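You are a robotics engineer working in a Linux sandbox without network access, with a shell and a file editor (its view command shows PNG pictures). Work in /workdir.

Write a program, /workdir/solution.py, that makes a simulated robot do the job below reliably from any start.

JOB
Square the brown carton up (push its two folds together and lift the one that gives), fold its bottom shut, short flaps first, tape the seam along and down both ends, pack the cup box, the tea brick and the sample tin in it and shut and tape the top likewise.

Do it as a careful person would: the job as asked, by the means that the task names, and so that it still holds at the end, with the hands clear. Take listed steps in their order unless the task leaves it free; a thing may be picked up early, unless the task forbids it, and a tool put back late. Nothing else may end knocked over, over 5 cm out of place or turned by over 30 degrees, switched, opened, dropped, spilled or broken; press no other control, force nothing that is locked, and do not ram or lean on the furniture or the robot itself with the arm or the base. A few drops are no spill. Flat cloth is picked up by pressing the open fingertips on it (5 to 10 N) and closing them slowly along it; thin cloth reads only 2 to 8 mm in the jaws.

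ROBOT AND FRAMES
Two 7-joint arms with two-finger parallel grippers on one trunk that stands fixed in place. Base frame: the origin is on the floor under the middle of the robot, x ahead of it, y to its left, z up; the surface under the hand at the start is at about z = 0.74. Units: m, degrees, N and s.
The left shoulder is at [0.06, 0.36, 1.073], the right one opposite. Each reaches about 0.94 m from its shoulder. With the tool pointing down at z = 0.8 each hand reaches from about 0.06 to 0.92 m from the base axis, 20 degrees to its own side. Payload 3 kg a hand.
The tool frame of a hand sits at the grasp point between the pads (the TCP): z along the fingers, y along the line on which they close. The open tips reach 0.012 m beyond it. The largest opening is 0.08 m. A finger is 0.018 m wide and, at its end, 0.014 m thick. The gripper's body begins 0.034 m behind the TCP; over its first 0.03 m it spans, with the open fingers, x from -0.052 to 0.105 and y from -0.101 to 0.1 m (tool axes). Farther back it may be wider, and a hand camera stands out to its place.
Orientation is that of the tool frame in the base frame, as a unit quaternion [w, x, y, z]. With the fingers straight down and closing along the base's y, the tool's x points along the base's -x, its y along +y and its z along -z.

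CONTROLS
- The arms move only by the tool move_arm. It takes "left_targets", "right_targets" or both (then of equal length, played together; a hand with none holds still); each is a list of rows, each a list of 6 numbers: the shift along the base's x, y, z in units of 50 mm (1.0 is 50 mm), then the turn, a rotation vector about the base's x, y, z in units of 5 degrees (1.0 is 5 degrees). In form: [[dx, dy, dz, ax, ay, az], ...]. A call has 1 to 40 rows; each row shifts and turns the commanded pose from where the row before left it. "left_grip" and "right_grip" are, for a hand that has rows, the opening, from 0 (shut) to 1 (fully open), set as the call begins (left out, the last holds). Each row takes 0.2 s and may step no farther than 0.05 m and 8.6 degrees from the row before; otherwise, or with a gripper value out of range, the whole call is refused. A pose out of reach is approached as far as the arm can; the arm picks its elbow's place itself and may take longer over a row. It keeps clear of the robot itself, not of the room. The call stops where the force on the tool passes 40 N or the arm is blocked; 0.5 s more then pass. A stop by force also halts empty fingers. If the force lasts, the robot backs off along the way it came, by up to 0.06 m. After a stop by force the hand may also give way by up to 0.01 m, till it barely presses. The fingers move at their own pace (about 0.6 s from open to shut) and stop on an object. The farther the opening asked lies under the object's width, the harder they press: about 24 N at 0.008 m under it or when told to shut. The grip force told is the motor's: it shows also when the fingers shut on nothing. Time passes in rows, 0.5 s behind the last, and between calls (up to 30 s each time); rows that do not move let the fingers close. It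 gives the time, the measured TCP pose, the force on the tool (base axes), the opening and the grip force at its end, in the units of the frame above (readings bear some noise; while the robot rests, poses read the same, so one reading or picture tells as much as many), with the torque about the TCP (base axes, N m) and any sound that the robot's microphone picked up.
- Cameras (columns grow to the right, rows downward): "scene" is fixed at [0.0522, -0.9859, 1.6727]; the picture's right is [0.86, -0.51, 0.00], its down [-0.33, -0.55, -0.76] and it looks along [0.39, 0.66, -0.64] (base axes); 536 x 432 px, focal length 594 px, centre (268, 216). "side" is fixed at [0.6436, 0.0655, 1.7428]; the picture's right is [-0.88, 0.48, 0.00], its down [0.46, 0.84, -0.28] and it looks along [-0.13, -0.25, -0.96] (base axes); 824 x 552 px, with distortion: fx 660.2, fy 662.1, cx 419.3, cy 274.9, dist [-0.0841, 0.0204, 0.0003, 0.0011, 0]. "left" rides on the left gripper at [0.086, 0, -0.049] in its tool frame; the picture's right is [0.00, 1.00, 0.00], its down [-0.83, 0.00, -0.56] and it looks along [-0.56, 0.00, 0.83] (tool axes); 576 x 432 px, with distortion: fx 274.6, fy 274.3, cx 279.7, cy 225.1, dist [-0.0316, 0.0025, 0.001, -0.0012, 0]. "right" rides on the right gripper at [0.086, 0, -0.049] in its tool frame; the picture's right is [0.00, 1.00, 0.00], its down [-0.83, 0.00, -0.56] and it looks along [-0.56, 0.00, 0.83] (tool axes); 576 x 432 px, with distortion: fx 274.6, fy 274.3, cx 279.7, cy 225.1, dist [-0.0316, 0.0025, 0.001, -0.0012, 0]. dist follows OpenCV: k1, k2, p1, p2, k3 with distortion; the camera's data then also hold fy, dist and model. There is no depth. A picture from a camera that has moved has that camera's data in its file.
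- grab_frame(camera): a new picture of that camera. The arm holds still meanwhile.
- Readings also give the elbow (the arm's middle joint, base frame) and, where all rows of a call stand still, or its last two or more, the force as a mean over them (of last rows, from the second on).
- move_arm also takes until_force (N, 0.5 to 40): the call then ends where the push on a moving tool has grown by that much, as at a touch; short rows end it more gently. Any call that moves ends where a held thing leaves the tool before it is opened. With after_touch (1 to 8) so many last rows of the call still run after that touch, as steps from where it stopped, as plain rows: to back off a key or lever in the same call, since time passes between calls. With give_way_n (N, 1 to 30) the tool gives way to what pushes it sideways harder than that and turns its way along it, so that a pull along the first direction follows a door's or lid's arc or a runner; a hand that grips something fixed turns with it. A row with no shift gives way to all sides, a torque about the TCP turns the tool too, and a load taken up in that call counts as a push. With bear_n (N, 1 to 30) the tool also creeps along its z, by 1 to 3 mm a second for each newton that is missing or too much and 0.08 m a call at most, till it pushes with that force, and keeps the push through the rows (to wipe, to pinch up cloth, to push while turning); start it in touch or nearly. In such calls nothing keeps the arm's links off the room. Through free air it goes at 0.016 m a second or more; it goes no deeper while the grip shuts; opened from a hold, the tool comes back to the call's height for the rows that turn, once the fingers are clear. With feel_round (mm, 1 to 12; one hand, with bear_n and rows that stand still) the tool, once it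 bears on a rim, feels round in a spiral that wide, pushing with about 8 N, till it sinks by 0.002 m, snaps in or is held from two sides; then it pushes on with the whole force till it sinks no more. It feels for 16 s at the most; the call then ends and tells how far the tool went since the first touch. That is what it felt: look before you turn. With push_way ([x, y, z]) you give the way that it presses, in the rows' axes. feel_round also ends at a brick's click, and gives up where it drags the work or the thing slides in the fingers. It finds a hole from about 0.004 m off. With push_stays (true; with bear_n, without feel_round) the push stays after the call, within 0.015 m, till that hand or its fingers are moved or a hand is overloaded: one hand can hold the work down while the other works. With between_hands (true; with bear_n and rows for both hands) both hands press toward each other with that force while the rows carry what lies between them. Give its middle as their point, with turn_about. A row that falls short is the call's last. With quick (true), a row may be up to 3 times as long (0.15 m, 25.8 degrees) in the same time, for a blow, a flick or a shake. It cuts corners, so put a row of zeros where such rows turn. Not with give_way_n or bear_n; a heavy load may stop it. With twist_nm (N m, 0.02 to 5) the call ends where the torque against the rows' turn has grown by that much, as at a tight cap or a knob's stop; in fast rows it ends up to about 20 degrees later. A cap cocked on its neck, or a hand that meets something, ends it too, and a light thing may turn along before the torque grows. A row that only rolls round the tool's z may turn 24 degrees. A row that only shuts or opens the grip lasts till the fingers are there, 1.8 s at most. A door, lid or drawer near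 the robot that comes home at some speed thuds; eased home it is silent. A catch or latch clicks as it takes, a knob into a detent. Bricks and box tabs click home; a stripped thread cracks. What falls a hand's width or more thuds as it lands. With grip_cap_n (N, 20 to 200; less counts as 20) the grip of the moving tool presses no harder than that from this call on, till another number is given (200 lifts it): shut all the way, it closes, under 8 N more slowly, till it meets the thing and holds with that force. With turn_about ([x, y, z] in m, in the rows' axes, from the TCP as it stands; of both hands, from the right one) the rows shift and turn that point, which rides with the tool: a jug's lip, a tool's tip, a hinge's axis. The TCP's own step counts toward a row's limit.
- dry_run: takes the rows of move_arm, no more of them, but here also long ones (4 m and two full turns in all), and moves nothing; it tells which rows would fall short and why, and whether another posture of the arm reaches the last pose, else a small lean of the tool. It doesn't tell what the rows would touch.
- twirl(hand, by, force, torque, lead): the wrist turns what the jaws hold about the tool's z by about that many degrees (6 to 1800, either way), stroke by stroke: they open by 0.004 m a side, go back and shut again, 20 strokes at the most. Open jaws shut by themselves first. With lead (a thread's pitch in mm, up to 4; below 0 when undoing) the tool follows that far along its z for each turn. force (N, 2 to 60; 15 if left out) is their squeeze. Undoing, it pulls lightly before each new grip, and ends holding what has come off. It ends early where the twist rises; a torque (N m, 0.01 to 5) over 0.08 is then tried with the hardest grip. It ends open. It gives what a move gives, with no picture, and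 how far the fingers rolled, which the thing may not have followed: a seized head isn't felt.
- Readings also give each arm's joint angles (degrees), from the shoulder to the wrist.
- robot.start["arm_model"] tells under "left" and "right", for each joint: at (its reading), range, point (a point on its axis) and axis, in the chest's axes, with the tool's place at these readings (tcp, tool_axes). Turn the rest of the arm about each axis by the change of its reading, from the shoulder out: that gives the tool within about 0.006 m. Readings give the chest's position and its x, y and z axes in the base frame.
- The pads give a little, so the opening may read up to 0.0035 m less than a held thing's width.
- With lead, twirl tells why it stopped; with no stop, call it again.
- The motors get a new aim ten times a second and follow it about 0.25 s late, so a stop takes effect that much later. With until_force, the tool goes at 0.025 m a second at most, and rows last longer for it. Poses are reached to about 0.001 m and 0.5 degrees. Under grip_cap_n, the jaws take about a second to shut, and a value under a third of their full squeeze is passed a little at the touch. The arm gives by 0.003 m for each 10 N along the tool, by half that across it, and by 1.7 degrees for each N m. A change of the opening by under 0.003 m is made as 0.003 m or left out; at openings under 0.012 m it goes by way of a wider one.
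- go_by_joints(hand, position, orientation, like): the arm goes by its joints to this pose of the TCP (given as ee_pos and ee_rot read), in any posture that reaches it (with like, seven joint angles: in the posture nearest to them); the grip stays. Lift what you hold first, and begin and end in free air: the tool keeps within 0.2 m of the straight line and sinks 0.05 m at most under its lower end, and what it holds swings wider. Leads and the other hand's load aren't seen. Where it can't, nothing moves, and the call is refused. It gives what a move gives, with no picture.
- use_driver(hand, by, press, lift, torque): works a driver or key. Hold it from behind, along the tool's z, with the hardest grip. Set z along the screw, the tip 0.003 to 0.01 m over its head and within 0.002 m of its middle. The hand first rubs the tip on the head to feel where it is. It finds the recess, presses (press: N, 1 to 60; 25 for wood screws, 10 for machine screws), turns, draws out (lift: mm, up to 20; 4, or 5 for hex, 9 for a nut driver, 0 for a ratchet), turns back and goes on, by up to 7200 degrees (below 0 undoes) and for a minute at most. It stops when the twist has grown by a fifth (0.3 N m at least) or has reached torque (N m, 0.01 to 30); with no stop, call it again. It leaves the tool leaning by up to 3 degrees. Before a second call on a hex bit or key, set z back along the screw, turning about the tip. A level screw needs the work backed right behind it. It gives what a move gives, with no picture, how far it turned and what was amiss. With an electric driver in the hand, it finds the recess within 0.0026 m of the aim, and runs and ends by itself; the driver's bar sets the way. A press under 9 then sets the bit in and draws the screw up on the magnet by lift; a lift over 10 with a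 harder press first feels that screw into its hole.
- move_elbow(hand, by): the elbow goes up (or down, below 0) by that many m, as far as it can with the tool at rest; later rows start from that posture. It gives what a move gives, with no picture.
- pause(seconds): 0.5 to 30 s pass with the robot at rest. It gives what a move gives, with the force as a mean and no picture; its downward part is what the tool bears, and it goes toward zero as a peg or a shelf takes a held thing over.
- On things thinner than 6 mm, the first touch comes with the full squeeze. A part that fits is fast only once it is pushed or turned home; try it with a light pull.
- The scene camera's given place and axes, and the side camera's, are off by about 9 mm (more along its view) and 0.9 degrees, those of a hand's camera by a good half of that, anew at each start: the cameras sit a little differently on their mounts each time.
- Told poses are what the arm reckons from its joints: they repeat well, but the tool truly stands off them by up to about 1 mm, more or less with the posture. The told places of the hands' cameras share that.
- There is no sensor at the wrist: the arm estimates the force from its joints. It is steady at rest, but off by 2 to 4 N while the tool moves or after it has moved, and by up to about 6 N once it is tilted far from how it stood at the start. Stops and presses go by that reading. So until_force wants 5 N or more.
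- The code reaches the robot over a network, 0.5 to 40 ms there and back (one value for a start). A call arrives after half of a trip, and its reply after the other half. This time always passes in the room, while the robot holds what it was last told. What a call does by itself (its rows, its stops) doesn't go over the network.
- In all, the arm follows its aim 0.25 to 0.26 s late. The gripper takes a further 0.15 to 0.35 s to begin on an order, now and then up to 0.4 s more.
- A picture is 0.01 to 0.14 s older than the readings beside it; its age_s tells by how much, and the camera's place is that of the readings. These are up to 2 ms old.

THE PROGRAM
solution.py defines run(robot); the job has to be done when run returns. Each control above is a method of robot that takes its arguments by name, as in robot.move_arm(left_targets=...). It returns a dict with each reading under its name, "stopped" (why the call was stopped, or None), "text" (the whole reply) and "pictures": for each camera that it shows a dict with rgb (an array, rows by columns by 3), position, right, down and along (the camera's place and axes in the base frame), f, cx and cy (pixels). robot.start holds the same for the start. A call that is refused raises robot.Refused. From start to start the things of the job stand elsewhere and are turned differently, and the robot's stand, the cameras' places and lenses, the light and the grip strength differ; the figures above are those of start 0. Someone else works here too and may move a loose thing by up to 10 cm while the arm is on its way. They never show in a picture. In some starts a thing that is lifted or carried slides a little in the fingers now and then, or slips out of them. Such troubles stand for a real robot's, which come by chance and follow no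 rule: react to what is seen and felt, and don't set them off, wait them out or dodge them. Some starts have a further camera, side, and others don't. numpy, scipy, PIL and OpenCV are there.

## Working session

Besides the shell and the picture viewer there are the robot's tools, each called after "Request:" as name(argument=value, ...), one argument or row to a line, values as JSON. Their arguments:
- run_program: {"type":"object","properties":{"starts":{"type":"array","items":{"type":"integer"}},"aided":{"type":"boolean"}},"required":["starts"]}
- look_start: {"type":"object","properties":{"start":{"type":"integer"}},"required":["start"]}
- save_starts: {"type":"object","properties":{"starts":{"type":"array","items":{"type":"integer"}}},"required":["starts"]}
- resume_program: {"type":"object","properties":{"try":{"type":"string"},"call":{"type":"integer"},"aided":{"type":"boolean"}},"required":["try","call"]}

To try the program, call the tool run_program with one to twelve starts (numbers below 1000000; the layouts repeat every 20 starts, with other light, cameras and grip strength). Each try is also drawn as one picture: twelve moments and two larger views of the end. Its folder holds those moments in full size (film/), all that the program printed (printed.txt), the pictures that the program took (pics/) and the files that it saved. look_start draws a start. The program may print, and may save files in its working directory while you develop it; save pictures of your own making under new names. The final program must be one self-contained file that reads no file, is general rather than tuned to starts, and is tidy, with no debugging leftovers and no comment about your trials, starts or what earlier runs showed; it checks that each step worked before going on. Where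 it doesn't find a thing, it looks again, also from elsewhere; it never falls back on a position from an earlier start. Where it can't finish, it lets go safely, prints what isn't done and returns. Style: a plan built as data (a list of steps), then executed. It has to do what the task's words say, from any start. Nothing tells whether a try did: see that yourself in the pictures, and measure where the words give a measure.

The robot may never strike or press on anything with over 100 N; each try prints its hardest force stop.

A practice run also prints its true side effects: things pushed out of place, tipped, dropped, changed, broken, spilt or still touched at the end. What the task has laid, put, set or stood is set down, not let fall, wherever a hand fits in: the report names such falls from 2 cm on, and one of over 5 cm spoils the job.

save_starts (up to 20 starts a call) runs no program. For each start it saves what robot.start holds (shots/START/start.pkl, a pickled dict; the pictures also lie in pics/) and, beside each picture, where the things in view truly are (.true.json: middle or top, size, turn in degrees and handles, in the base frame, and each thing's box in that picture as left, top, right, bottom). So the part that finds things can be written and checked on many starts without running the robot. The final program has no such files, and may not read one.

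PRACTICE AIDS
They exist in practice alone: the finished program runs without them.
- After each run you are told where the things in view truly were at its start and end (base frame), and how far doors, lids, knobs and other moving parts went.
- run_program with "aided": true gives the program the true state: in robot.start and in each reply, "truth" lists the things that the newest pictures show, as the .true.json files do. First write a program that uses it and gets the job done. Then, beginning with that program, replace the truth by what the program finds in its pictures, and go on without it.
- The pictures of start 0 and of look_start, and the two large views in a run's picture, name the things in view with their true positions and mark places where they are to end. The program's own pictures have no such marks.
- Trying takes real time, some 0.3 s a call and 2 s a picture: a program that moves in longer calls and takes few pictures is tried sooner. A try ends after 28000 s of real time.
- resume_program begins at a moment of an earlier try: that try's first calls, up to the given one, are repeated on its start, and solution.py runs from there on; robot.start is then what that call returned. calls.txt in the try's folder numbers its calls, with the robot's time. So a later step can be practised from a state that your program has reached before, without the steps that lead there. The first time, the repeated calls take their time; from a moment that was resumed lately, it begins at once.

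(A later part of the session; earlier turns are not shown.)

```bash
cd /workdir && ls && wc -l src/*.py dev/hook.py solution.py
```

```text
__pycache__
dev
dv.py
lg.sh
mk.sh
pics
runs
shots
solution.py
src
start0
tile.py
tmp
    75 src/a_geom.py
   115 src/b_arms.py
   169 src/c_view.py
   256 src/d_find.py
   140 src/e_layout.py
   570 src/f_steps.py
    98 src/g_main.py
   117 dev/hook.py
  1542 solution.py
  3082 total
```

```bash
cd /workdir && cat src/a_geom.py src/b_arms.py src/c_view.py
```

```text
"""Erects, packs and tapes a carton with two arms.

The job is a list of steps (PLAN, at the end of the file). Each step looks at what it is about to
touch, acts, and looks again to see that it worked. Lengths are in m, angles in degrees, forces in N.
"""
import itertools
from contextlib import suppress
from dataclasses import dataclass, field, replace
from functools import partial

import cv2
import numpy as np
from scipy import ndimage, optimize
from scipy.spatial.transform import Rotation

# ------------------------------------------------------------------------------------ geometry

X, Y, Z = np.eye(3)
HANDS = ('left', 'right')
SIDE = {'left': 1, 'right': -1}
TABLE = 0.74


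def vec(*values):
    return np.array(values, float)


def sin(degrees):
    return np.sin(np.radians(degrees))


def cos(degrees):
    return np.cos(np.radians(degrees))


def unit(v):
    return np.asarray(v, float) / np.linalg.norm(v)


def heading(yaw):
    return vec(cos(yaw), sin(yaw), 0)


def yaw_of(v):
    return float(np.degrees(np.arctan2(v[1], v[0])))


def wrap(angle, period=360):
    return (angle + period / 2) % period - period / 2


def turn(axis, degrees):
    return Rotation.from_rotvec(unit(axis) * np.radians(degrees)).as_matrix()


def at_height(p, z):
    return vec(p[0], p[1], z)


def tool(fingers, camera):
    """Orientation of a hand whose fingers point along `fingers`, with its camera toward `camera`."""
    z = unit(fingers)
    x = unit(camera - z * (camera @ z))
    return np.column_stack([x, np.cross(z, x), z])


def leaning(outward, lean):
    """Orientation of a hand that leans from the vertical toward `outward`, camera on that side."""
    return tool(-(outward * sin(lean) + Z * cos(lean)), outward)


class Failed(Exception):
    """A step could not be done."""


# ---------------------------------------------------------------------------------------- arms


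class Slipped(Failed):
    """What a hand held has left it."""


class Arms:
    """Moves the hands through poses (place, rotation matrix) and keeps the latest readings."""

    def __init__(self, robot):
        self.robot = robot
        self.reply = robot.start
        self.aim = {hand: self.pose(hand) for hand in HANDS}
        self.sounds = []

    def pose(self, hand):
        w, *xyz = self.reply[hand + '_ee_rot']
        return vec(*self.reply[hand + '_ee_pos']), Rotation.from_quat([*xyz, w]).as_matrix()

    def force(self, hand):
        return vec(*self.reply[hand + '_wrist_force'])

    def opening(self, hand):
        return self.reply[hand + '_grip_width']

    def note(self, reply):
        self.reply = reply
        self.sounds.append(str(reply.get('heard') or ''))

    def rows(self, paths, step, swing):
        """The rows for move_arm that lead each hand through its poses, in step with the other."""
        rows = {hand: [] for hand in paths}
        for poses in zip(*paths.values()):
            legs = {}
            for hand, (place, rot) in zip(paths, poses):
                last_place, last_rot = self.aim[hand]
                legs[hand] = place - last_place, Rotation.from_matrix(rot @ last_rot.T).as_rotvec(degrees=True)
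                self.aim[hand] = place, rot
            count = max(max(np.linalg.norm(shift) / step, np.linalg.norm(spin) / swing) for shift, spin in legs.values())
            count = max(1, int(np.ceil(count - 1e-6)))
            for hand, (shift, spin) in legs.items():
                rows[hand] += [(np.r_[shift / 0.05, spin / 5] / count).tolist()] * count
        return rows

    def move(self, paths, grip=None, step=0.04, swing=7.5, **options):
        """Moves along `paths` ({hand: poses}). Tells whether the move ended at a touch that was asked for."""
        rows = self.rows(paths, step, swing)
        if grip is not None:
            options.update({hand + '_grip': float(np.clip(grip / 0.08, 0, 1)) for hand in paths})
        for first in range(0, max(map(len, rows.values())), 40):
            self.note(self.robot.move_arm(**{hand + '_targets': part[first:first + 40] for hand, part in rows.items()},
                                          **options))
            if self.reply['stopped']:
                break
        stopped = self.reply['stopped'] or ''
        astray = []
        for hand in paths:
            (place, rot), (aim_place, aim_rot) = self.pose(hand), self.aim[hand]
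            off = np.linalg.norm(place - aim_place) + 0.1 * Rotation.from_matrix(rot @ aim_rot.T).magnitude()
            if stopped or 'bear_n' in options:
                self.aim[hand] = place, rot
            elif off > 0.008 + np.linalg.norm(self.force(hand)) / 1500:
                self.aim[hand] = place, rot
                astray.append(hand)
        if 'left the' in stopped:
            raise Slipped(stopped)
        if astray or (stopped and 'until_force' not in options):
            raise Failed(stopped or f'the {astray[0]} hand fell short of its aim')
        return bool(stopped)

    def both(self, pose_of, waypoints, **options):
        """Moves both hands; pose_of(side, *waypoint) is a hand's pose, with side 1 left and -1 right."""
        return self.move({hand: [pose_of(SIDE[hand], *point) for point in waypoints] for hand in HANDS}, **options)

    def go(self, hand, place, rot=None, **options):
        return self.move({hand: [(place, self.aim[hand][1] if rot is None else rot)]}, **options)

    def swivel(self, hand, place, rot, **options):
        """Goes to a pose with the fingers downward, turning the way round that the wrist allows."""
        last_place, last_rot = self.aim[hand]
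        rolls = [wrap(SIDE[hand] * yaw_of(r[:, 0]) - 110) + 110 for r in (last_rot, rot)]
        halfway = [((last_place + place) / 2, leaning(heading(SIDE[hand] * np.mean(rolls)), 0))]
        self.move({hand: halfway * int(np.ptp(rolls) > 150) + [(place, rot)]}, **options)

    def shift(self, hand, offset, **options):
        return self.go(hand, self.aim[hand][0] + offset, **options)

    def grip(self, hand, opening, **options):
        self.move({hand: [self.aim[hand]] * 3}, grip=opening, **options)

    def bear(self, hand, force, way, rows=16):
        """Lets the hand creep along `way` till it presses with that force."""
        self.move({hand: [self.aim[hand]] * rows}, bear_n=force, push_way=way.tolist())

    def wait(self, seconds):
        self.note(self.robot.pause(seconds=seconds))

    def relax(self, hand):
        """Brings the elbow back upright, if it has wandered, with the hand staying where it is."""
        joints = self.reply[hand + '_joint angles']
        if abs(joints[2]) < 15 and abs(joints[4]) < 45:
            return
        place, rot = self.aim[hand]
        x, y, z, w = Rotation.from_matrix(rot).as_quat().tolist()
        swing = -SIDE[hand] * yaw_of(place - vec(0.06, 0.36 * SIDE[hand], 0))
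        roll = wrap(swing + SIDE[hand] * yaw_of(-rot[:, 0]) + 45) - 45
        try:
            self.note(self.robot.go_by_joints(hand=hand, position=place.tolist(), orientation=[w, x, y, z],
                                              like=[swing, 5, 0, 105, 0, 65, roll]))
        except self.robot.Refused:
            return
        self.aim[hand] = self.pose(hand)


# ------------------------------------------------------------------------------------- cameras

CAMERA_PLACE = vec(0.086, 0, -0.049)
CAMERA_AXES = np.column_stack([Y, unit([-0.826, 0, -0.5636]), unit([-0.5636, 0, 0.826])])
FINGERTIPS = np.array([[-0.0073, -0.0493, 0.006], [-0.0073, 0.0493, 0.006]])
FINGER_HULL = [(x, y, z) for x in (-0.013, 0.013)
               for y, z in ((-0.004, 0.015), (0.017, 0.015), (-0.004, -0.04), (0.04, -0.04))]

# A colour is a stretch in the plane of log(R/G) and log(B/G), the tolerance around it,
# and its range of log(G), all relative to the grey of the table.
COLOURS = {
    'table': ((0, 0), (0, 0), 0.07, -0.75, 0.33),
    'card': ((0.21, -0.31), (0.33, -0.50), 0.16, -2.0, 0.6),
    'tape': ((0.38, -0.66), (0.50, -0.85), 0.14, -1.5, 0.6),
    'red': ((0.65, -0.08), (1.1, -0.08), 0.25, -1.8, 0.4),
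    'blue': ((-0.25, 0.35), (-0.65, 0.7), 0.2, -2.0, 0.3),
    'green': ((-0.27, -0.17), (-0.7, -0.3), 0.16, -2.4, 0.1),
    'cream': ((0.05, -0.18), (0.11, -0.21), 0.09, -0.5, 1.0),
}


def aim_camera(eye, target, down):
    """Hand pose that puts its camera at `eye`, looking at `target`, with `down` toward the fingers."""
    along = unit(target - eye)
    down = unit(down - along * (down @ along))
    rot = np.column_stack([np.cross(down, along), down, along]) @ CAMERA_AXES.T
    return eye - rot @ CAMERA_PLACE, rot


class View:
    """An undistorted picture of a hand camera, and the place it was taken from."""

    def __init__(self, picture, opening):
        self.lens = np.array([[picture['f'], 0, picture['cx']],
                              [0, picture.get('fy', picture['f']), picture['cy']], [0, 0, 1]])
        raw = np.ascontiguousarray(picture['rgb'])
        self.rgb = cv2.undistort(raw, self.lens, np.array(picture.get('dist', np.zeros(5)), float))
        self.told_eye = np.array(picture['position'], float)
        self.told_axes = Rotation.from_matrix(
            np.column_stack([picture['right'], picture['down'], picture['along']])).as_matrix()
        self.correct(np.zeros(6))
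        self.clear = np.full(raw.shape[:2], 1, np.uint8)
        self.opening = opening
        self.tint = self.light = None

    def correct(self, error):
        """Applies the camera's mounting error: a shift and a rotation vector in its own axes."""
        self.eye = self.told_eye + self.told_axes @ error[:3]
        self.axes = self.told_axes @ Rotation.from_rotvec(error[3:]).as_matrix()
        return self

    def develop(self, error, grey):
        """Corrects the place, takes the colours relative to the table's grey and masks the fingers."""
        self.correct(error)
        level = np.log(cv2.GaussianBlur(self.rgb.astype(np.float32), (0, 0), 0.7) + 8) - grey.astype(np.float32)
        self.light = level[..., 1]
        self.tint = np.dstack([level[..., 0] - self.light, level[..., 2] - self.light])
        for side in (1, -1):
            finger = [(x, side * (self.opening / 2 + y), z) for x, y, z in FINGER_HULL]
            self.hide(self.from_hand(np.array(finger)))
        return self

    def hide(self, points):
        cv2.fillConvexPoly(self.clear, cv2.convexHull(self.project(points).astype(np.int32)), 0)

    def colour(self, name):
        """How much each pixel is of one of the COLOURS, from 0 to 1."""
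        first, last, tolerance, darkest, brightest = COLOURS[name]
        span = np.subtract(last, first).astype(np.float32)
        offset = self.tint - np.float32(first)
        along = np.clip(offset @ span / (span @ span + 1e-9), 0, 1)
        miss = np.linalg.norm(offset - along[..., None] * span, axis=2) / tolerance
        lit = np.minimum(self.light - darkest, brightest - self.light) / 0.1
        return np.clip(1.5 - miss, 0, 1) * np.clip(0.5 + lit, 0, 1)

    def mask(self, colours):
        """Where the first of these colours is, and the others close by it."""
        main = self.colour(colours[0])
        near = cv2.dilate(main, np.ones((21, 21), np.uint8))
        return np.max([main] + [np.minimum(self.colour(name), near) for name in colours[1:]], axis=0)

    def sample(self, image, points):
        """Values of `image` at the points' pixels, and whether these are in view."""
        pixels = self.project(points).astype(np.float32).reshape(-1, points.shape[-2], 2)
        values = cv2.remap(image, pixels, None, cv2.INTER_LINEAR)
        seen = cv2.remap(self.clear, pixels, None, cv2.INTER_NEAREST)
        return values.reshape(points.shape[:-1]), seen.reshape(points.shape[:-1]) > 0

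    def from_hand(self, points):
        """Base coordinates of points given in the frame of the hand that carries the camera."""
        return self.told_eye + (points - CAMERA_PLACE) @ CAMERA_AXES @ self.told_axes.T

    def project(self, points):
        p = (np.asarray(points) - self.eye) @ self.axes @ self.lens.T
        return p[..., :2] / np.maximum(p[..., 2:], 1e-3)

    def rays(self, pixels):
        pixels = np.asarray(pixels, float)
        return np.insert(pixels, 2, 1, axis=-1) @ np.linalg.inv(self.lens).T @ self.axes.T

    def on_plane(self, pixels, z):
        rays = self.rays(pixels)
        return self.eye + rays * (z - self.eye[2]) / np.minimum(rays[..., 2:], -1e-3)


def table_grey(views):
    """The logarithm of the table's colour as one camera sees it."""
    levels = []
    for view in views:
        pixels = np.dstack(np.meshgrid(np.arange(0, view.rgb.shape[1], 4), np.arange(0, 300, 4)))
        level = np.log(view.rgb[pixels[..., 1], pixels[..., 0]] + 8.0)
        spot = view.on_plane(pixels, TABLE)
        middle = (np.abs(spot[..., 0] - 0.48) < 0.14) & (np.abs(spot[..., 1] + 0.1) < 0.5)
        levels.append(level[middle & (np.ptp(level, axis=2) < 0.25)])
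    return np.median(np.vstack(levels), axis=0)


def fingertip_pixels(views):
    """Centres of the two black fingertips, which alone stay dark in all of the views."""
    grey = np.max([cv2.cvtColor(v.rgb, cv2.COLOR_RGB2GRAY) for v in views], axis=0)
    centres = []
    for col, row in views[0].project(views[0].from_hand(FINGERTIPS)).astype(int):
        top, left = max(row - 70, 0), max(col - 70, 0)
        window = grey[top:row + 70, left:col + 70]
        dark = window < 0.55 * np.percentile(window, 6) + 0.45 * np.percentile(window, 45)
        labels, count = ndimage.label(ndimage.binary_opening(dark, iterations=4))
        sizes = ndimage.sum_labels(dark, labels, range(1, count + 1))
        centres.append(vec(*ndimage.center_of_mass(labels == 1 + np.argmax(sizes))[::-1]) + (left, top))
    return np.array(centres)


def mounting_error(views):
    """The camera's error on its mount, from the fingertips and from features seen in several views."""
    sift = cv2.SIFT_create(contrastThreshold=0.02, enable_precise_upscale=True)
    features = [sift.detectAndCompute(cv2.cvtColor(v.rgb, cv2.COLOR_RGB2GRAY), None) for v in views]
    pairs = []
    for (a, (keys_a, desc_a)), (b, (keys_b, desc_b)) in itertools.combinations(zip(views, features), 2):
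        good = [m for m, n in cv2.BFMatcher().knnMatch(desc_a, desc_b, k=2) if m.distance < 0.8 * n.distance]
        pix_a = np.array([keys_a[m.queryIdx].pt for m in good]).reshape(-1, 2)
        pix_b = np.array([keys_b[m.trainIdx].pt for m in good]).reshape(-1, 2)
        moved = np.linalg.norm(pix_a - pix_b, axis=1) > 4
        pairs.append((a, b, pix_a[moved], pix_b[moved]))
    tips = fingertip_pixels(views)
    spread = vec(0.004, 0.004, 0.004, 0.008, 0.008, 0.008)

    def epipolar_misses():
        out = []
        for a, b, pix_a, pix_b in pairs:
            base, ray_a, ray_b = b.eye - a.eye, a.rays(pix_a), b.rays(pix_b)
            line_a, line_b = np.cross(ray_b, base) @ a.axes, np.cross(base, ray_a) @ b.axes
            norm = np.sqrt((line_a[:, :2] ** 2 + line_b[:, :2] ** 2).sum(1))
            out.append((np.cross(base, ray_a) * ray_b).sum(1) / norm * a.lens[0, 0])
        return np.concatenate(out)

    def residuals(scaled, keep, gate):
        for view in views:
            view.correct(scaled * spread)
        misses = epipolar_misses()[keep]
        softened = misses / np.sqrt(1 + (3 * misses / gate) ** 2)
        tip_misses = views[0].project(views[0].from_hand(FINGERTIPS)) - tips
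        return np.r_[softened, 3 * tip_misses.ravel(), 0.5 * scaled]

    scaled = np.zeros(6)
    for gate in (15, 5, 2):
        keep = np.abs(epipolar_misses()) < gate
        scaled = optimize.least_squares(residuals, scaled, args=(keep, gate)).x
    return scaled * spread
```

```bash
cd /workdir && cat src/d_find.py src/e_layout.py
```

```text
# ----------------------------------------------------------------------------- shapes of things

LENGTH, WIDTH = 0.204, 0.144        # of the carton, between the middles of its walls
WALL, FLAP, CARD = 0.111, 0.071, 0.0035
GOODS = {'cup box': (0.1, 0.054, 0.044), 'tea brick': (0.09, 0.052, 0.026), 'sample tin': (0.055, 0.055, 0.044)}
GUN_ROLL = vec(-0.106, 0.0605, 0)   # the gun's frame: roller at 0, x toward the nose, y up in use


def block(xs, ys, zs):
    return np.array(list(itertools.product(xs, ys, zs)), float)


def cylinder(radius, zs, centre=(0, 0)):
    return np.array([(centre[0] + radius * cos(a), centre[1] + radius * sin(a), z)
                     for a in range(0, 360, 15) for z in zs])


@dataclass
class Thing:
    """Something on the table. `form(*joints)` lists its convex parts, in its own frame."""
    form: callable
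    colours: tuple
    period: int = 360               # its looks repeat after this turn
    joints: tuple = ()
    slack: tuple = ()               # how far each joint may be from its expected value
    bulk: tuple = ()                # further parts, which are not of its colours
    size: tuple = ()
    x: float = 0.0
    y: float = 0.0
    yaw: float = 0.0
    quality: float = 0.0

    @property
    def place(self):
        return vec(self.x, self.y, TABLE)

    def parts(self, whole=False):
        rot = turn(Z, self.yaw)
        return [part @ rot.T + self.place for part in [*self.form(*self.joints), *(self.bulk if whole else ())]]

    def moved(self, place, yaw):
        return replace(self, x=place[0], y=place[1], yaw=yaw)


def flat_carton():
    """The flat carton. Its x points to the fold that gives, its y to the top flaps."""
    parts = [block((-0.1695, 0.1695), (-0.0555, 0.0555), (0.002, 0.011)),
             block((-0.1673, 0.1673), (-0.125, 0.125), (0.002, 0.011))]
    for part in parts:
        part[1::2, 2] += 0.02 * part[1::2, 0]
    return Thing(lambda: parts, ('card',), 180)


def lying_tube(angle=87):
    """The squared carton on its front wall, open along x. `angle` is how far its side walls have risen."""
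    def form(angle):
        lean = vec(0, -cos(angle), sin(angle)) * WIDTH
        front = block((-0.125, 0.125), (-LENGTH / 2 - 0.001, LENGTH / 2 + 0.001), (0,)) - lean * Y / 2
        return [np.vstack([front, front + lean + Z * CARD])]
    return Thing(form, ('card',), 360, (angle,), (15,))


def box(length, width, height, short=None, long=None):
    """The carton as a box. Its upper flaps, if given, lean inward from upright by these angles."""
    def form(shear, *angles):
        parts = [block((-length / 2, length / 2), (-width / 2, width / 2), (0, height))]
        for out, angle in zip((Y, -Y, X, -X), angles):
            along = np.cross(Z, out)
            hinge = out * (LENGTH if out[0] else WIDTH) / 2 + Z * (height - (0.004 if out[0] else 0))
            tip = hinge + FLAP * (Z * cos(angle) - out * sin(angle))
            half = along * ((WIDTH if out[0] else LENGTH) / 2 - 0.004)
            parts.append(np.array([hinge + half, hinge - half, tip + half, tip - half]))
        return [part + np.outer(part[:, 1], X) * sin(shear) for part in parts]

    angles = (() if long is None else (long, long)) + (() if short is None else (short, short))
    return Thing(form, ('card', 'tape'), 180, (0, *angles), (3, *[20] * len(angles)))


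def good(name, size):
    """One of the goods, lying so that it has this length, width and height."""
    length, width, height = size
    if name != 'sample tin':
        body = block((-length / 2, length / 2), (-width / 2, width / 2), (0, height))
    elif length == width:
        body = cylinder(width / 2, (0, height))
    else:
        body = cylinder(height / 2, (-width / 2, width / 2)) @ turn(X, 90).T + Z * height / 2
    colours = {'sample tin': ('green', 'cream'), 'cup box': ('blue',), 'tea brick': ('cream',)}[name]
    return Thing(lambda: [body], colours, 180, size=size)


def gun(side=1):
    """The red parts of the tape gun, handle and hub. With side -1 it lies on its other side."""
    parts = [block((-0.294, -0.165), (0.0234, 0.0446), (0.0165, 0.0435)), cylinder(0.0363, (0.0543,), GUN_ROLL)]
    rest = np.vstack([cylinder(0.056, (0, 0.058), GUN_ROLL), cylinder(0.014, (0, 0.058)),
                      block((-0.18, -0.01), (0.015, 0.04), (0, 0.058))])
    return Thing(lambda: [part * (1, side, 1) for part in parts], ('red',), bulk=(rest * (1, side, 1),))


# ------------------------------------------------------------------------------- finding things

CELL = 0.004
GRID = np.dstack(np.meshgrid(np.arange(0.12, 0.96, CELL), np.arange(-0.9, 0.7, CELL), indexing='ij'))


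def near(place, radius):
    return np.linalg.norm(GRID - place[:2], axis=2) < radius


def paint(shape, polygons, origin):
    """A map of that shape on which the convex hulls of the polygons are set."""
    image = np.zeros(shape, np.uint8)
    for points in polygons:
        cells = (np.asarray(points)[:, :2] - origin)[:, ::-1] / CELL
        cv2.fillConvexPoly(image, cv2.convexHull(np.round(cells * 8).astype(np.int32)), 1, shift=3)
    return image


def plan_view(views, images, z):
    """The mean of the views' images on the level plane at z, and how many of them see each cell."""
    samples = [view.sample(image, np.insert(GRID, 2, z, axis=2)) for view, image in zip(views, images)]
    count = sum(seen.astype(np.float32) for _, seen in samples)
    return sum(values * seen for values, seen in samples) / np.maximum(count, 1), count


def guesses(views, masks, thing, allowed, count=3):
    """The likeliest poses of the thing, by matching its ground plan to the views."""
    heights = np.vstack(thing.form(*thing.joints))[:, 2]
    seen, _ = plan_view(views, masks, TABLE + min(heights.max(), 0.05))
    reach = int(np.linalg.norm(np.vstack(thing.form(*thing.joints))[:, :2], axis=1).max() / CELL) + 6
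    best, best_yaw = np.full(seen.shape, -1.0), np.zeros(seen.shape)
    for yaw in range(0, thing.period, 6):
        inside = paint((2 * reach + 1,) * 2, thing.moved((0, 0), yaw).parts(), -reach * CELL)
        around = cv2.dilate(inside, np.ones((9, 9), np.uint8)) - inside
        kernel = inside / inside.sum() - 0.6 * around / around.sum()
        score = cv2.filter2D(seen, -1, kernel, borderType=cv2.BORDER_CONSTANT)
        best_yaw[score > best] = yaw
        best = np.maximum(best, score)
    best[~allowed] = -1
    poses = []
    while len(poses) < count and best.max() > 0.15:
        cell = np.unravel_index(best.argmax(), best.shape)
        poses.append(thing.moved(GRID[cell], best_yaw[cell]))
        best[np.linalg.norm(GRID - GRID[cell], axis=2) < 0.025] = -1
    return poses


def outline(view, parts):
    """Points on the silhouette, as weights on the parts' corners, and its outward normals there."""
    corners = view.project(np.vstack(parts))
    starts = np.cumsum([0] + [len(part) for part in parts])
    hulls = [a + cv2.convexHull(corners[a:b].astype(np.float32), returnPoints=False).ravel()
             for a, b in zip(starts, starts[1:])]
    weights, normals = [], []
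    for hull in hulls:
        others = [corners[other].astype(np.float32) for other in hulls if other is not hull]
        for a, b in zip(hull, np.roll(hull, -1)):
            edge = corners[b] - corners[a]
            normal = vec(edge[1], -edge[0]) / (np.linalg.norm(edge) + 1e-9)
            count = int(min(np.linalg.norm(edge) / 6 + 0.7, 40))
            for share in (np.arange(count) + 0.5) / max(count, 1):
                beyond = tuple(corners[a] + share * edge + 3 * normal)
                if all(cv2.pointPolygonTest(other, beyond, False) < 0 for other in others):
                    row = np.zeros(len(corners))
                    row[a], row[b] = 1 - share, share
                    weights.append(row)
                    normals.append(normal)
    return np.reshape(weights, (-1, len(corners))), np.reshape(normals, (-1, 2))


def edges(view, mask, parts, reach):
    """For the silhouette's points in view: weights, normals, the nearest edge's pixel, its contrast."""
    weights, normals = outline(view, parts)
    pixels = view.project(weights @ np.vstack(parts))
    offsets = np.arange(-reach - 3, reach + 4)
    probes = (pixels[:, None] + normals[:, None] * offsets[:, None]).astype(np.float32)
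    if not len(probes):
        return weights, normals, pixels, np.zeros(0)
    profile = cv2.remap(mask, probes, None, cv2.INTER_LINEAR)
    in_view = cv2.remap(view.clear, probes, None, cv2.INTER_NEAREST)[:, reach:reach + 7].all(axis=1)
    windows = np.lib.stride_tricks.sliding_window_view(profile, 7, axis=1)
    contrast = (windows[..., :3] - windows[..., 4:]).mean(axis=2)
    pick = np.argmax(contrast - 0.2 * np.abs(offsets[3:-3]) / reach, axis=1)
    rows = np.arange(len(pick))
    falls = np.maximum(-np.diff(windows[rows, pick], axis=1), 0)
    offset = pick - reach + falls @ np.arange(-2.5, 3) / (falls.sum(axis=1) + 1e-6)
    found = pixels + normals * offset[:, None]
    return weights[in_view], normals[in_view], found[in_view], contrast[rows, pick][in_view]


def fit(views, masks, thing):
    """Draws the thing's silhouette onto the edges in the views; its quality is the share that lies on one."""
    start = np.r_[thing.x, thing.y, thing.yaw, thing.joints]
    scale = np.r_[0.03, 0.03, 15, thing.slack]

    def posed(change):
        x, y, yaw, *joints = start + change * scale
        return replace(thing, x=x, y=y, yaw=yaw, joints=tuple(joints))

    def misses(change, matches):
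        corners = np.vstack(posed(change).parts())
        return np.concatenate([((view.project(weights @ corners) - found) * normals).sum(axis=1)
                               for view, (weights, normals, found, _) in zip(views, matches)])

    change = np.zeros(len(start))
    for reach in (20, 14, 9, 5, 3):
        matches = [edges(view, mask, posed(change).parts(), reach) for view, mask in zip(views, masks)]
        strong = np.concatenate([contrast for *_, contrast in matches]) > 0.35
        if strong.sum() < 8:
            return replace(thing, quality=0)
        change = optimize.least_squares(lambda c: np.r_[misses(c, matches)[strong], 2 * c], change,
                                        loss='soft_l1', f_scale=reach / 5, max_nfev=8).x
    on_edge = strong & (np.abs(misses(change, matches)) < 2.5)
    return replace(posed(change), quality=on_edge.sum() / (len(on_edge) + 5))


def locate(views, variants, allowed, expected=None):
    """The variant and pose that suit the views best, looked for on the allowed cells; or None."""
    masks = [view.mask(variants[0].colours) for view in views]
    starts = [guess for thing in variants for guess in guesses(views, masks, thing, allowed)]
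    if expected is not None:
        starts += [replace(guess, yaw=expected.yaw) for guess in starts]
        starts += [thing.moved(expected.place, expected.yaw) for thing in variants]
    return max((fit(views, masks, start) for start in starts), key=lambda thing: thing.quality, default=None)


def printed_end_first(views, flat):
    """The flat carton, turned so that its x points to the end that bears the red print."""
    spots = np.dstack(np.meshgrid(np.arange(0, 0.15, 0.002), np.arange(-0.03, 0.03, 0.002), 0.012)).reshape(1, -1, 3)

    def redness(yaw):
        samples = [view.sample(view.tint.sum(axis=2), spots @ turn(Z, yaw).T + flat.place) for view in views]
        values = np.concatenate([values[seen] for values, seen in samples])
        return np.percentile(values, 93) - np.median(values) if len(values) > 300 else 0.06

    return replace(flat, yaw=wrap(max((flat.yaw, flat.yaw + 180), key=redness)))


def bare_table(views, things):
    """The cells of the table that are empty but for these things."""
    looks = []
    for view in views:
        slope = np.hypot(*np.gradient(cv2.GaussianBlur(view.light, (0, 0), 1.0)))
        looks.append(cv2.GaussianBlur(view.colour('table'), (0, 0), 1.0) * np.clip(2 - slope / 0.03, 0, 1))
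        for part in [part for thing in things for part in thing.parts(whole=True)]:
            middle = part.mean(axis=0)
            view.hide(part + 0.008 * np.sign(part - middle))
    bare, count = plan_view(views, looks, TABLE)
    covered = paint(bare.shape, [part for thing in things for part in thing.parts(whole=True)], GRID[0, 0])
    distance = CELL * ndimage.distance_transform_edt(covered == 0)
    covered = (distance < 0.012) | (distance < 0.05) & (count < 2)
    bare = ndimage.binary_opening((bare > 0.55) & (count > 0) | covered, np.ones((5, 5)))
    labels, _ = ndimage.label(bare)
    return labels == np.bincount(labels[bare]).argmax()


# ------------------------------------------------------------------------- sharing out the table

# Rectangles (xs, ys) around a spot, which the carton and the hands sweep low over the table.
WORK_ZONE = [((-0.13, 0.18), (-0.27, 0.235)), ((-0.035, 0.035), (0, 0.285))]
TAPING_ZONE = [((-0.1, 0.19), (-0.16, 0.13))]
FLAT_FROM_WORK = vec(0, -0.047, 0)  # squaring up brings the carton's middle back by this

# The outermost low points of an open hand, in its own frame.
HAND_POINTS = np.vstack([block((-0.009, 0.009), (-0.05, -0.036, 0.036, 0.05), (0.012,)),
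                         block((-0.025, 0.025), (-0.101, -0.07, 0.07, 0.101), (-0.036,)),
                         block((0.105,), (-0.02, 0.02), (-0.034,)), block((-0.052,), (-0.02, 0.02), (-0.047,))])


def cover(polygons):
    return paint(GRID.shape[:2], polygons, GRID[0, 0]) > 0


def ground_plans(things):
    return cover([part for thing in things for part in thing.parts(whole=True)])


def look_up(chart, points):
    return ndimage.map_coordinates(chart, np.moveaxis((points[..., :2] - GRID[0, 0]) / CELL, -1, 0),
                                   order=1, mode='nearest')


def rectangles(zone, place=np.zeros(3), yaw=0):
    return [block(xs, ys, (0,)) @ turn(Z, yaw).T + place for xs, ys in zone]


def overlap(chart, polygons):
    """For each cell, the area in which the polygons, put there, would overlap the chart's cells."""
    reach = int(np.abs(np.vstack(polygons)[:, :2]).max() / CELL) + 2
    kernel = paint((2 * reach + 1,) * 2, polygons, -reach * CELL).astype(np.float32)
    return np.round(cv2.filter2D(chart.astype(np.float32), -1, kernel, borderType=cv2.BORDER_REPLICATE)) * CELL ** 2


def cheapest(cost):
    return vec(*GRID[np.unravel_index(cost.argmin(), cost.shape)], TABLE)


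class Table:
    """What stands on the table and stays there."""

    def __init__(self, bare):
        labels, _ = ndimage.label(~bare)
        bare = bare | (np.bincount(labels.ravel())[labels] < 25)
        self.edge = float(np.median(GRID[bare.argmax(axis=0), 0, 0][bare.any(axis=0)]))
        self.taken = ~bare & (GRID[..., 0] > self.edge + 0.015)
        slope = 1.4 * CELL * ndimage.distance_transform_edt(self.taken)
        self.heights = np.where(self.taken, np.maximum(slope, 0.055), 0)

    def clash(self, place, rot, others):
        """How deep an open hand in this pose would reach into anything."""
        heights = self.heights
        for part in [part for thing in others for part in thing.parts(whole=True)]:
            heights = np.maximum(heights, cover([part]) * (part[:, 2].max() - TABLE))
        points = HAND_POINTS @ rot.T + place
        return max(0, (look_up(ndimage.maximum_filter(heights, 3), points) - (points[:, 2] - TABLE)).max())

    def drag_way(self, flat, goal, others):
        """Poses (x, y, yaw) that lead the flat carton to its goal with the most room on the way."""
        taken = self.taken | ground_plans(others)
        room = CELL * (ndimage.distance_transform_edt(~taken) - ndimage.distance_transform_edt(taken))
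        rim = np.array([complex(x, y) for x in np.linspace(-0.17, 0.17, 18) for y in np.linspace(-0.125, 0.125, 13)
                        if abs(x) > 0.169 or abs(y) > 0.124])
        start = vec(flat.x, flat.y, flat.yaw)
        whole = vec(goal.x - flat.x, goal.y - flat.y, wrap(goal.yaw - flat.yaw))
        ways = []
        for share, dx, dy, turns in itertools.product((0, 0.5, 1), (0, -0.03, -0.06, -0.09), (0, -0.04, 0.04),
                                                      ((0, 1), (0.5, 0.5), (0, 0), (1, 1))):
            stops = [start, *(start + whole * (share, share, done) + (dx, dy, 0) for done in turns), start + whole]
            steps = [int(np.abs((b - a) / (0.012, 0.012, 4)).max()) + 1 for a, b in zip(stops, stops[1:])]
            way = np.vstack([start] + [np.linspace(a, b, n + 1)[1:] for a, b, n in zip(stops, stops[1:], steps)])
            points = (way[:, :1] + 1j * way[:, 1:2]) + rim * np.exp(1j * np.radians(way[:, 2:]))
            tight = np.maximum(0.015 - look_up(room, np.dstack([points.real, points.imag])).min(axis=1), 0)
            overhang = max(0, max(self.edge + 0.08, 0.37) - way[:, 0].min())
            ways.append((len(way) + 100 * tight.sum() + 3000 * (tight.max() + overhang), way))
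        return min(ways, key=lambda entry: entry[0])[1]


@dataclass
class Layout:
    work: np.ndarray                # where the carton is folded, rolled and packed
    taping: np.ndarray
    flat: Thing                     # the flat carton, lying ready
    needed: np.ndarray              # the cells that the goods have to keep off


def parking_place(table, needed, thing, others):
    """The thing, moved to the nearest place off the needed cells where fingers fit round it; or None."""
    def fingers(other):
        return [((-0.016, 0.016), (-other.size[1] / 2 - 0.028, other.size[1] / 2 + 0.028))]

    body = [((-thing.size[0] / 2 - 0.008, thing.size[0] / 2 + 0.008), (-thing.size[1] / 2 - 0.006, thing.size[1] / 2 + 0.006))]
    solid = table.taken | ground_plans(others)
    reserved = cover([part for other in others if other.size and not (needed & ground_plans([other])).any()
                      for part in rectangles(fingers(other), other.place, other.yaw)])
    barred = solid | needed | reserved | (GRID[..., 0] < table.edge + 0.01)
    crowded = ndimage.gaussian_filter(solid.astype(np.float32), 0.03 / CELL)
    options = []
    for yaw in (0, 90):
        fits = (overlap(barred, rectangles(body, yaw=yaw)) + overlap(solid, rectangles(fingers(thing), yaw=yaw)) == 0)
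        fits &= (np.abs(GRID[..., 0] - 0.55) < 0.2) & (np.abs(GRID[..., 1] - 0.22) < 0.2)
        cost = np.where(fits, np.linalg.norm(GRID - thing.place[:2], axis=2) + 0.1 * crowded, np.inf)
        options.append((cost.min() + abs(wrap(yaw - thing.yaw, 180)) / 3000, thing.moved(cheapest(cost), yaw)))
    cost, parked = min(options, key=lambda option: option[0])
    return parked if cost < np.inf else None


def in_the_way(things, needed):
    """Names of the goods that lie on needed cells, the largest first."""
    return [name for name in GOODS if (needed & ground_plans([things[name]])).any()]


def lay_out(table, things):
    """Chooses the spots for the work: within easy reach, clear of what stays, with few goods to move."""
    x, y = GRID[..., 0], GRID[..., 1]
    fixed = table.taken | ground_plans([things['tape gun']])
    cost = 3000 * overlap(fixed, rectangles(WORK_ZONE)) + 30 * np.abs(x - 0.5) + 8 * np.abs(y + 0.05)
    cost += sum(0.3 * (overlap(ground_plans([things[name]]), rectangles(WORK_ZONE)) > 0) for name in GOODS)
    cost[(x < max(0.42, table.edge + 0.12)) | (x > 0.54) | (y < -0.2) | (y > 0.06)] = np.inf
    while cost.min() < np.inf:
        work = cheapest(cost)
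        cost[near(work, 0.015)] = np.inf
        taping_cost = 3000 * overlap(table.taken, rectangles(TAPING_ZONE)) + 30 * np.abs(x - 0.49) + 15 * np.abs(y + 0.03)
        taping_cost[(x < max(0.425, table.edge + 0.1)) | (np.abs(y - work[1] - 0.03) > 0.075)] = np.inf
        taping = cheapest(taping_cost)
        flat = things['carton'].moved(work + FLAT_FROM_WORK, -90)
        way = table.drag_way(things['carton'], flat, [things['tape gun']])
        swept = ndimage.binary_dilation(ground_plans([flat.moved(pose, pose[2]) for pose in way]), iterations=3)
        needed = swept | cover(rectangles(WORK_ZONE, work) + rectangles(TAPING_ZONE, taping))
        trial = dict(things)
        for name in in_the_way(things, needed):
            trial[name] = parking_place(table, needed, trial.pop(name), [t for t in trial.values() if t])
        if all(trial.values()):
            return Layout(work, taping, flat, needed)
    raise Failed('the table has no room for the work')
```

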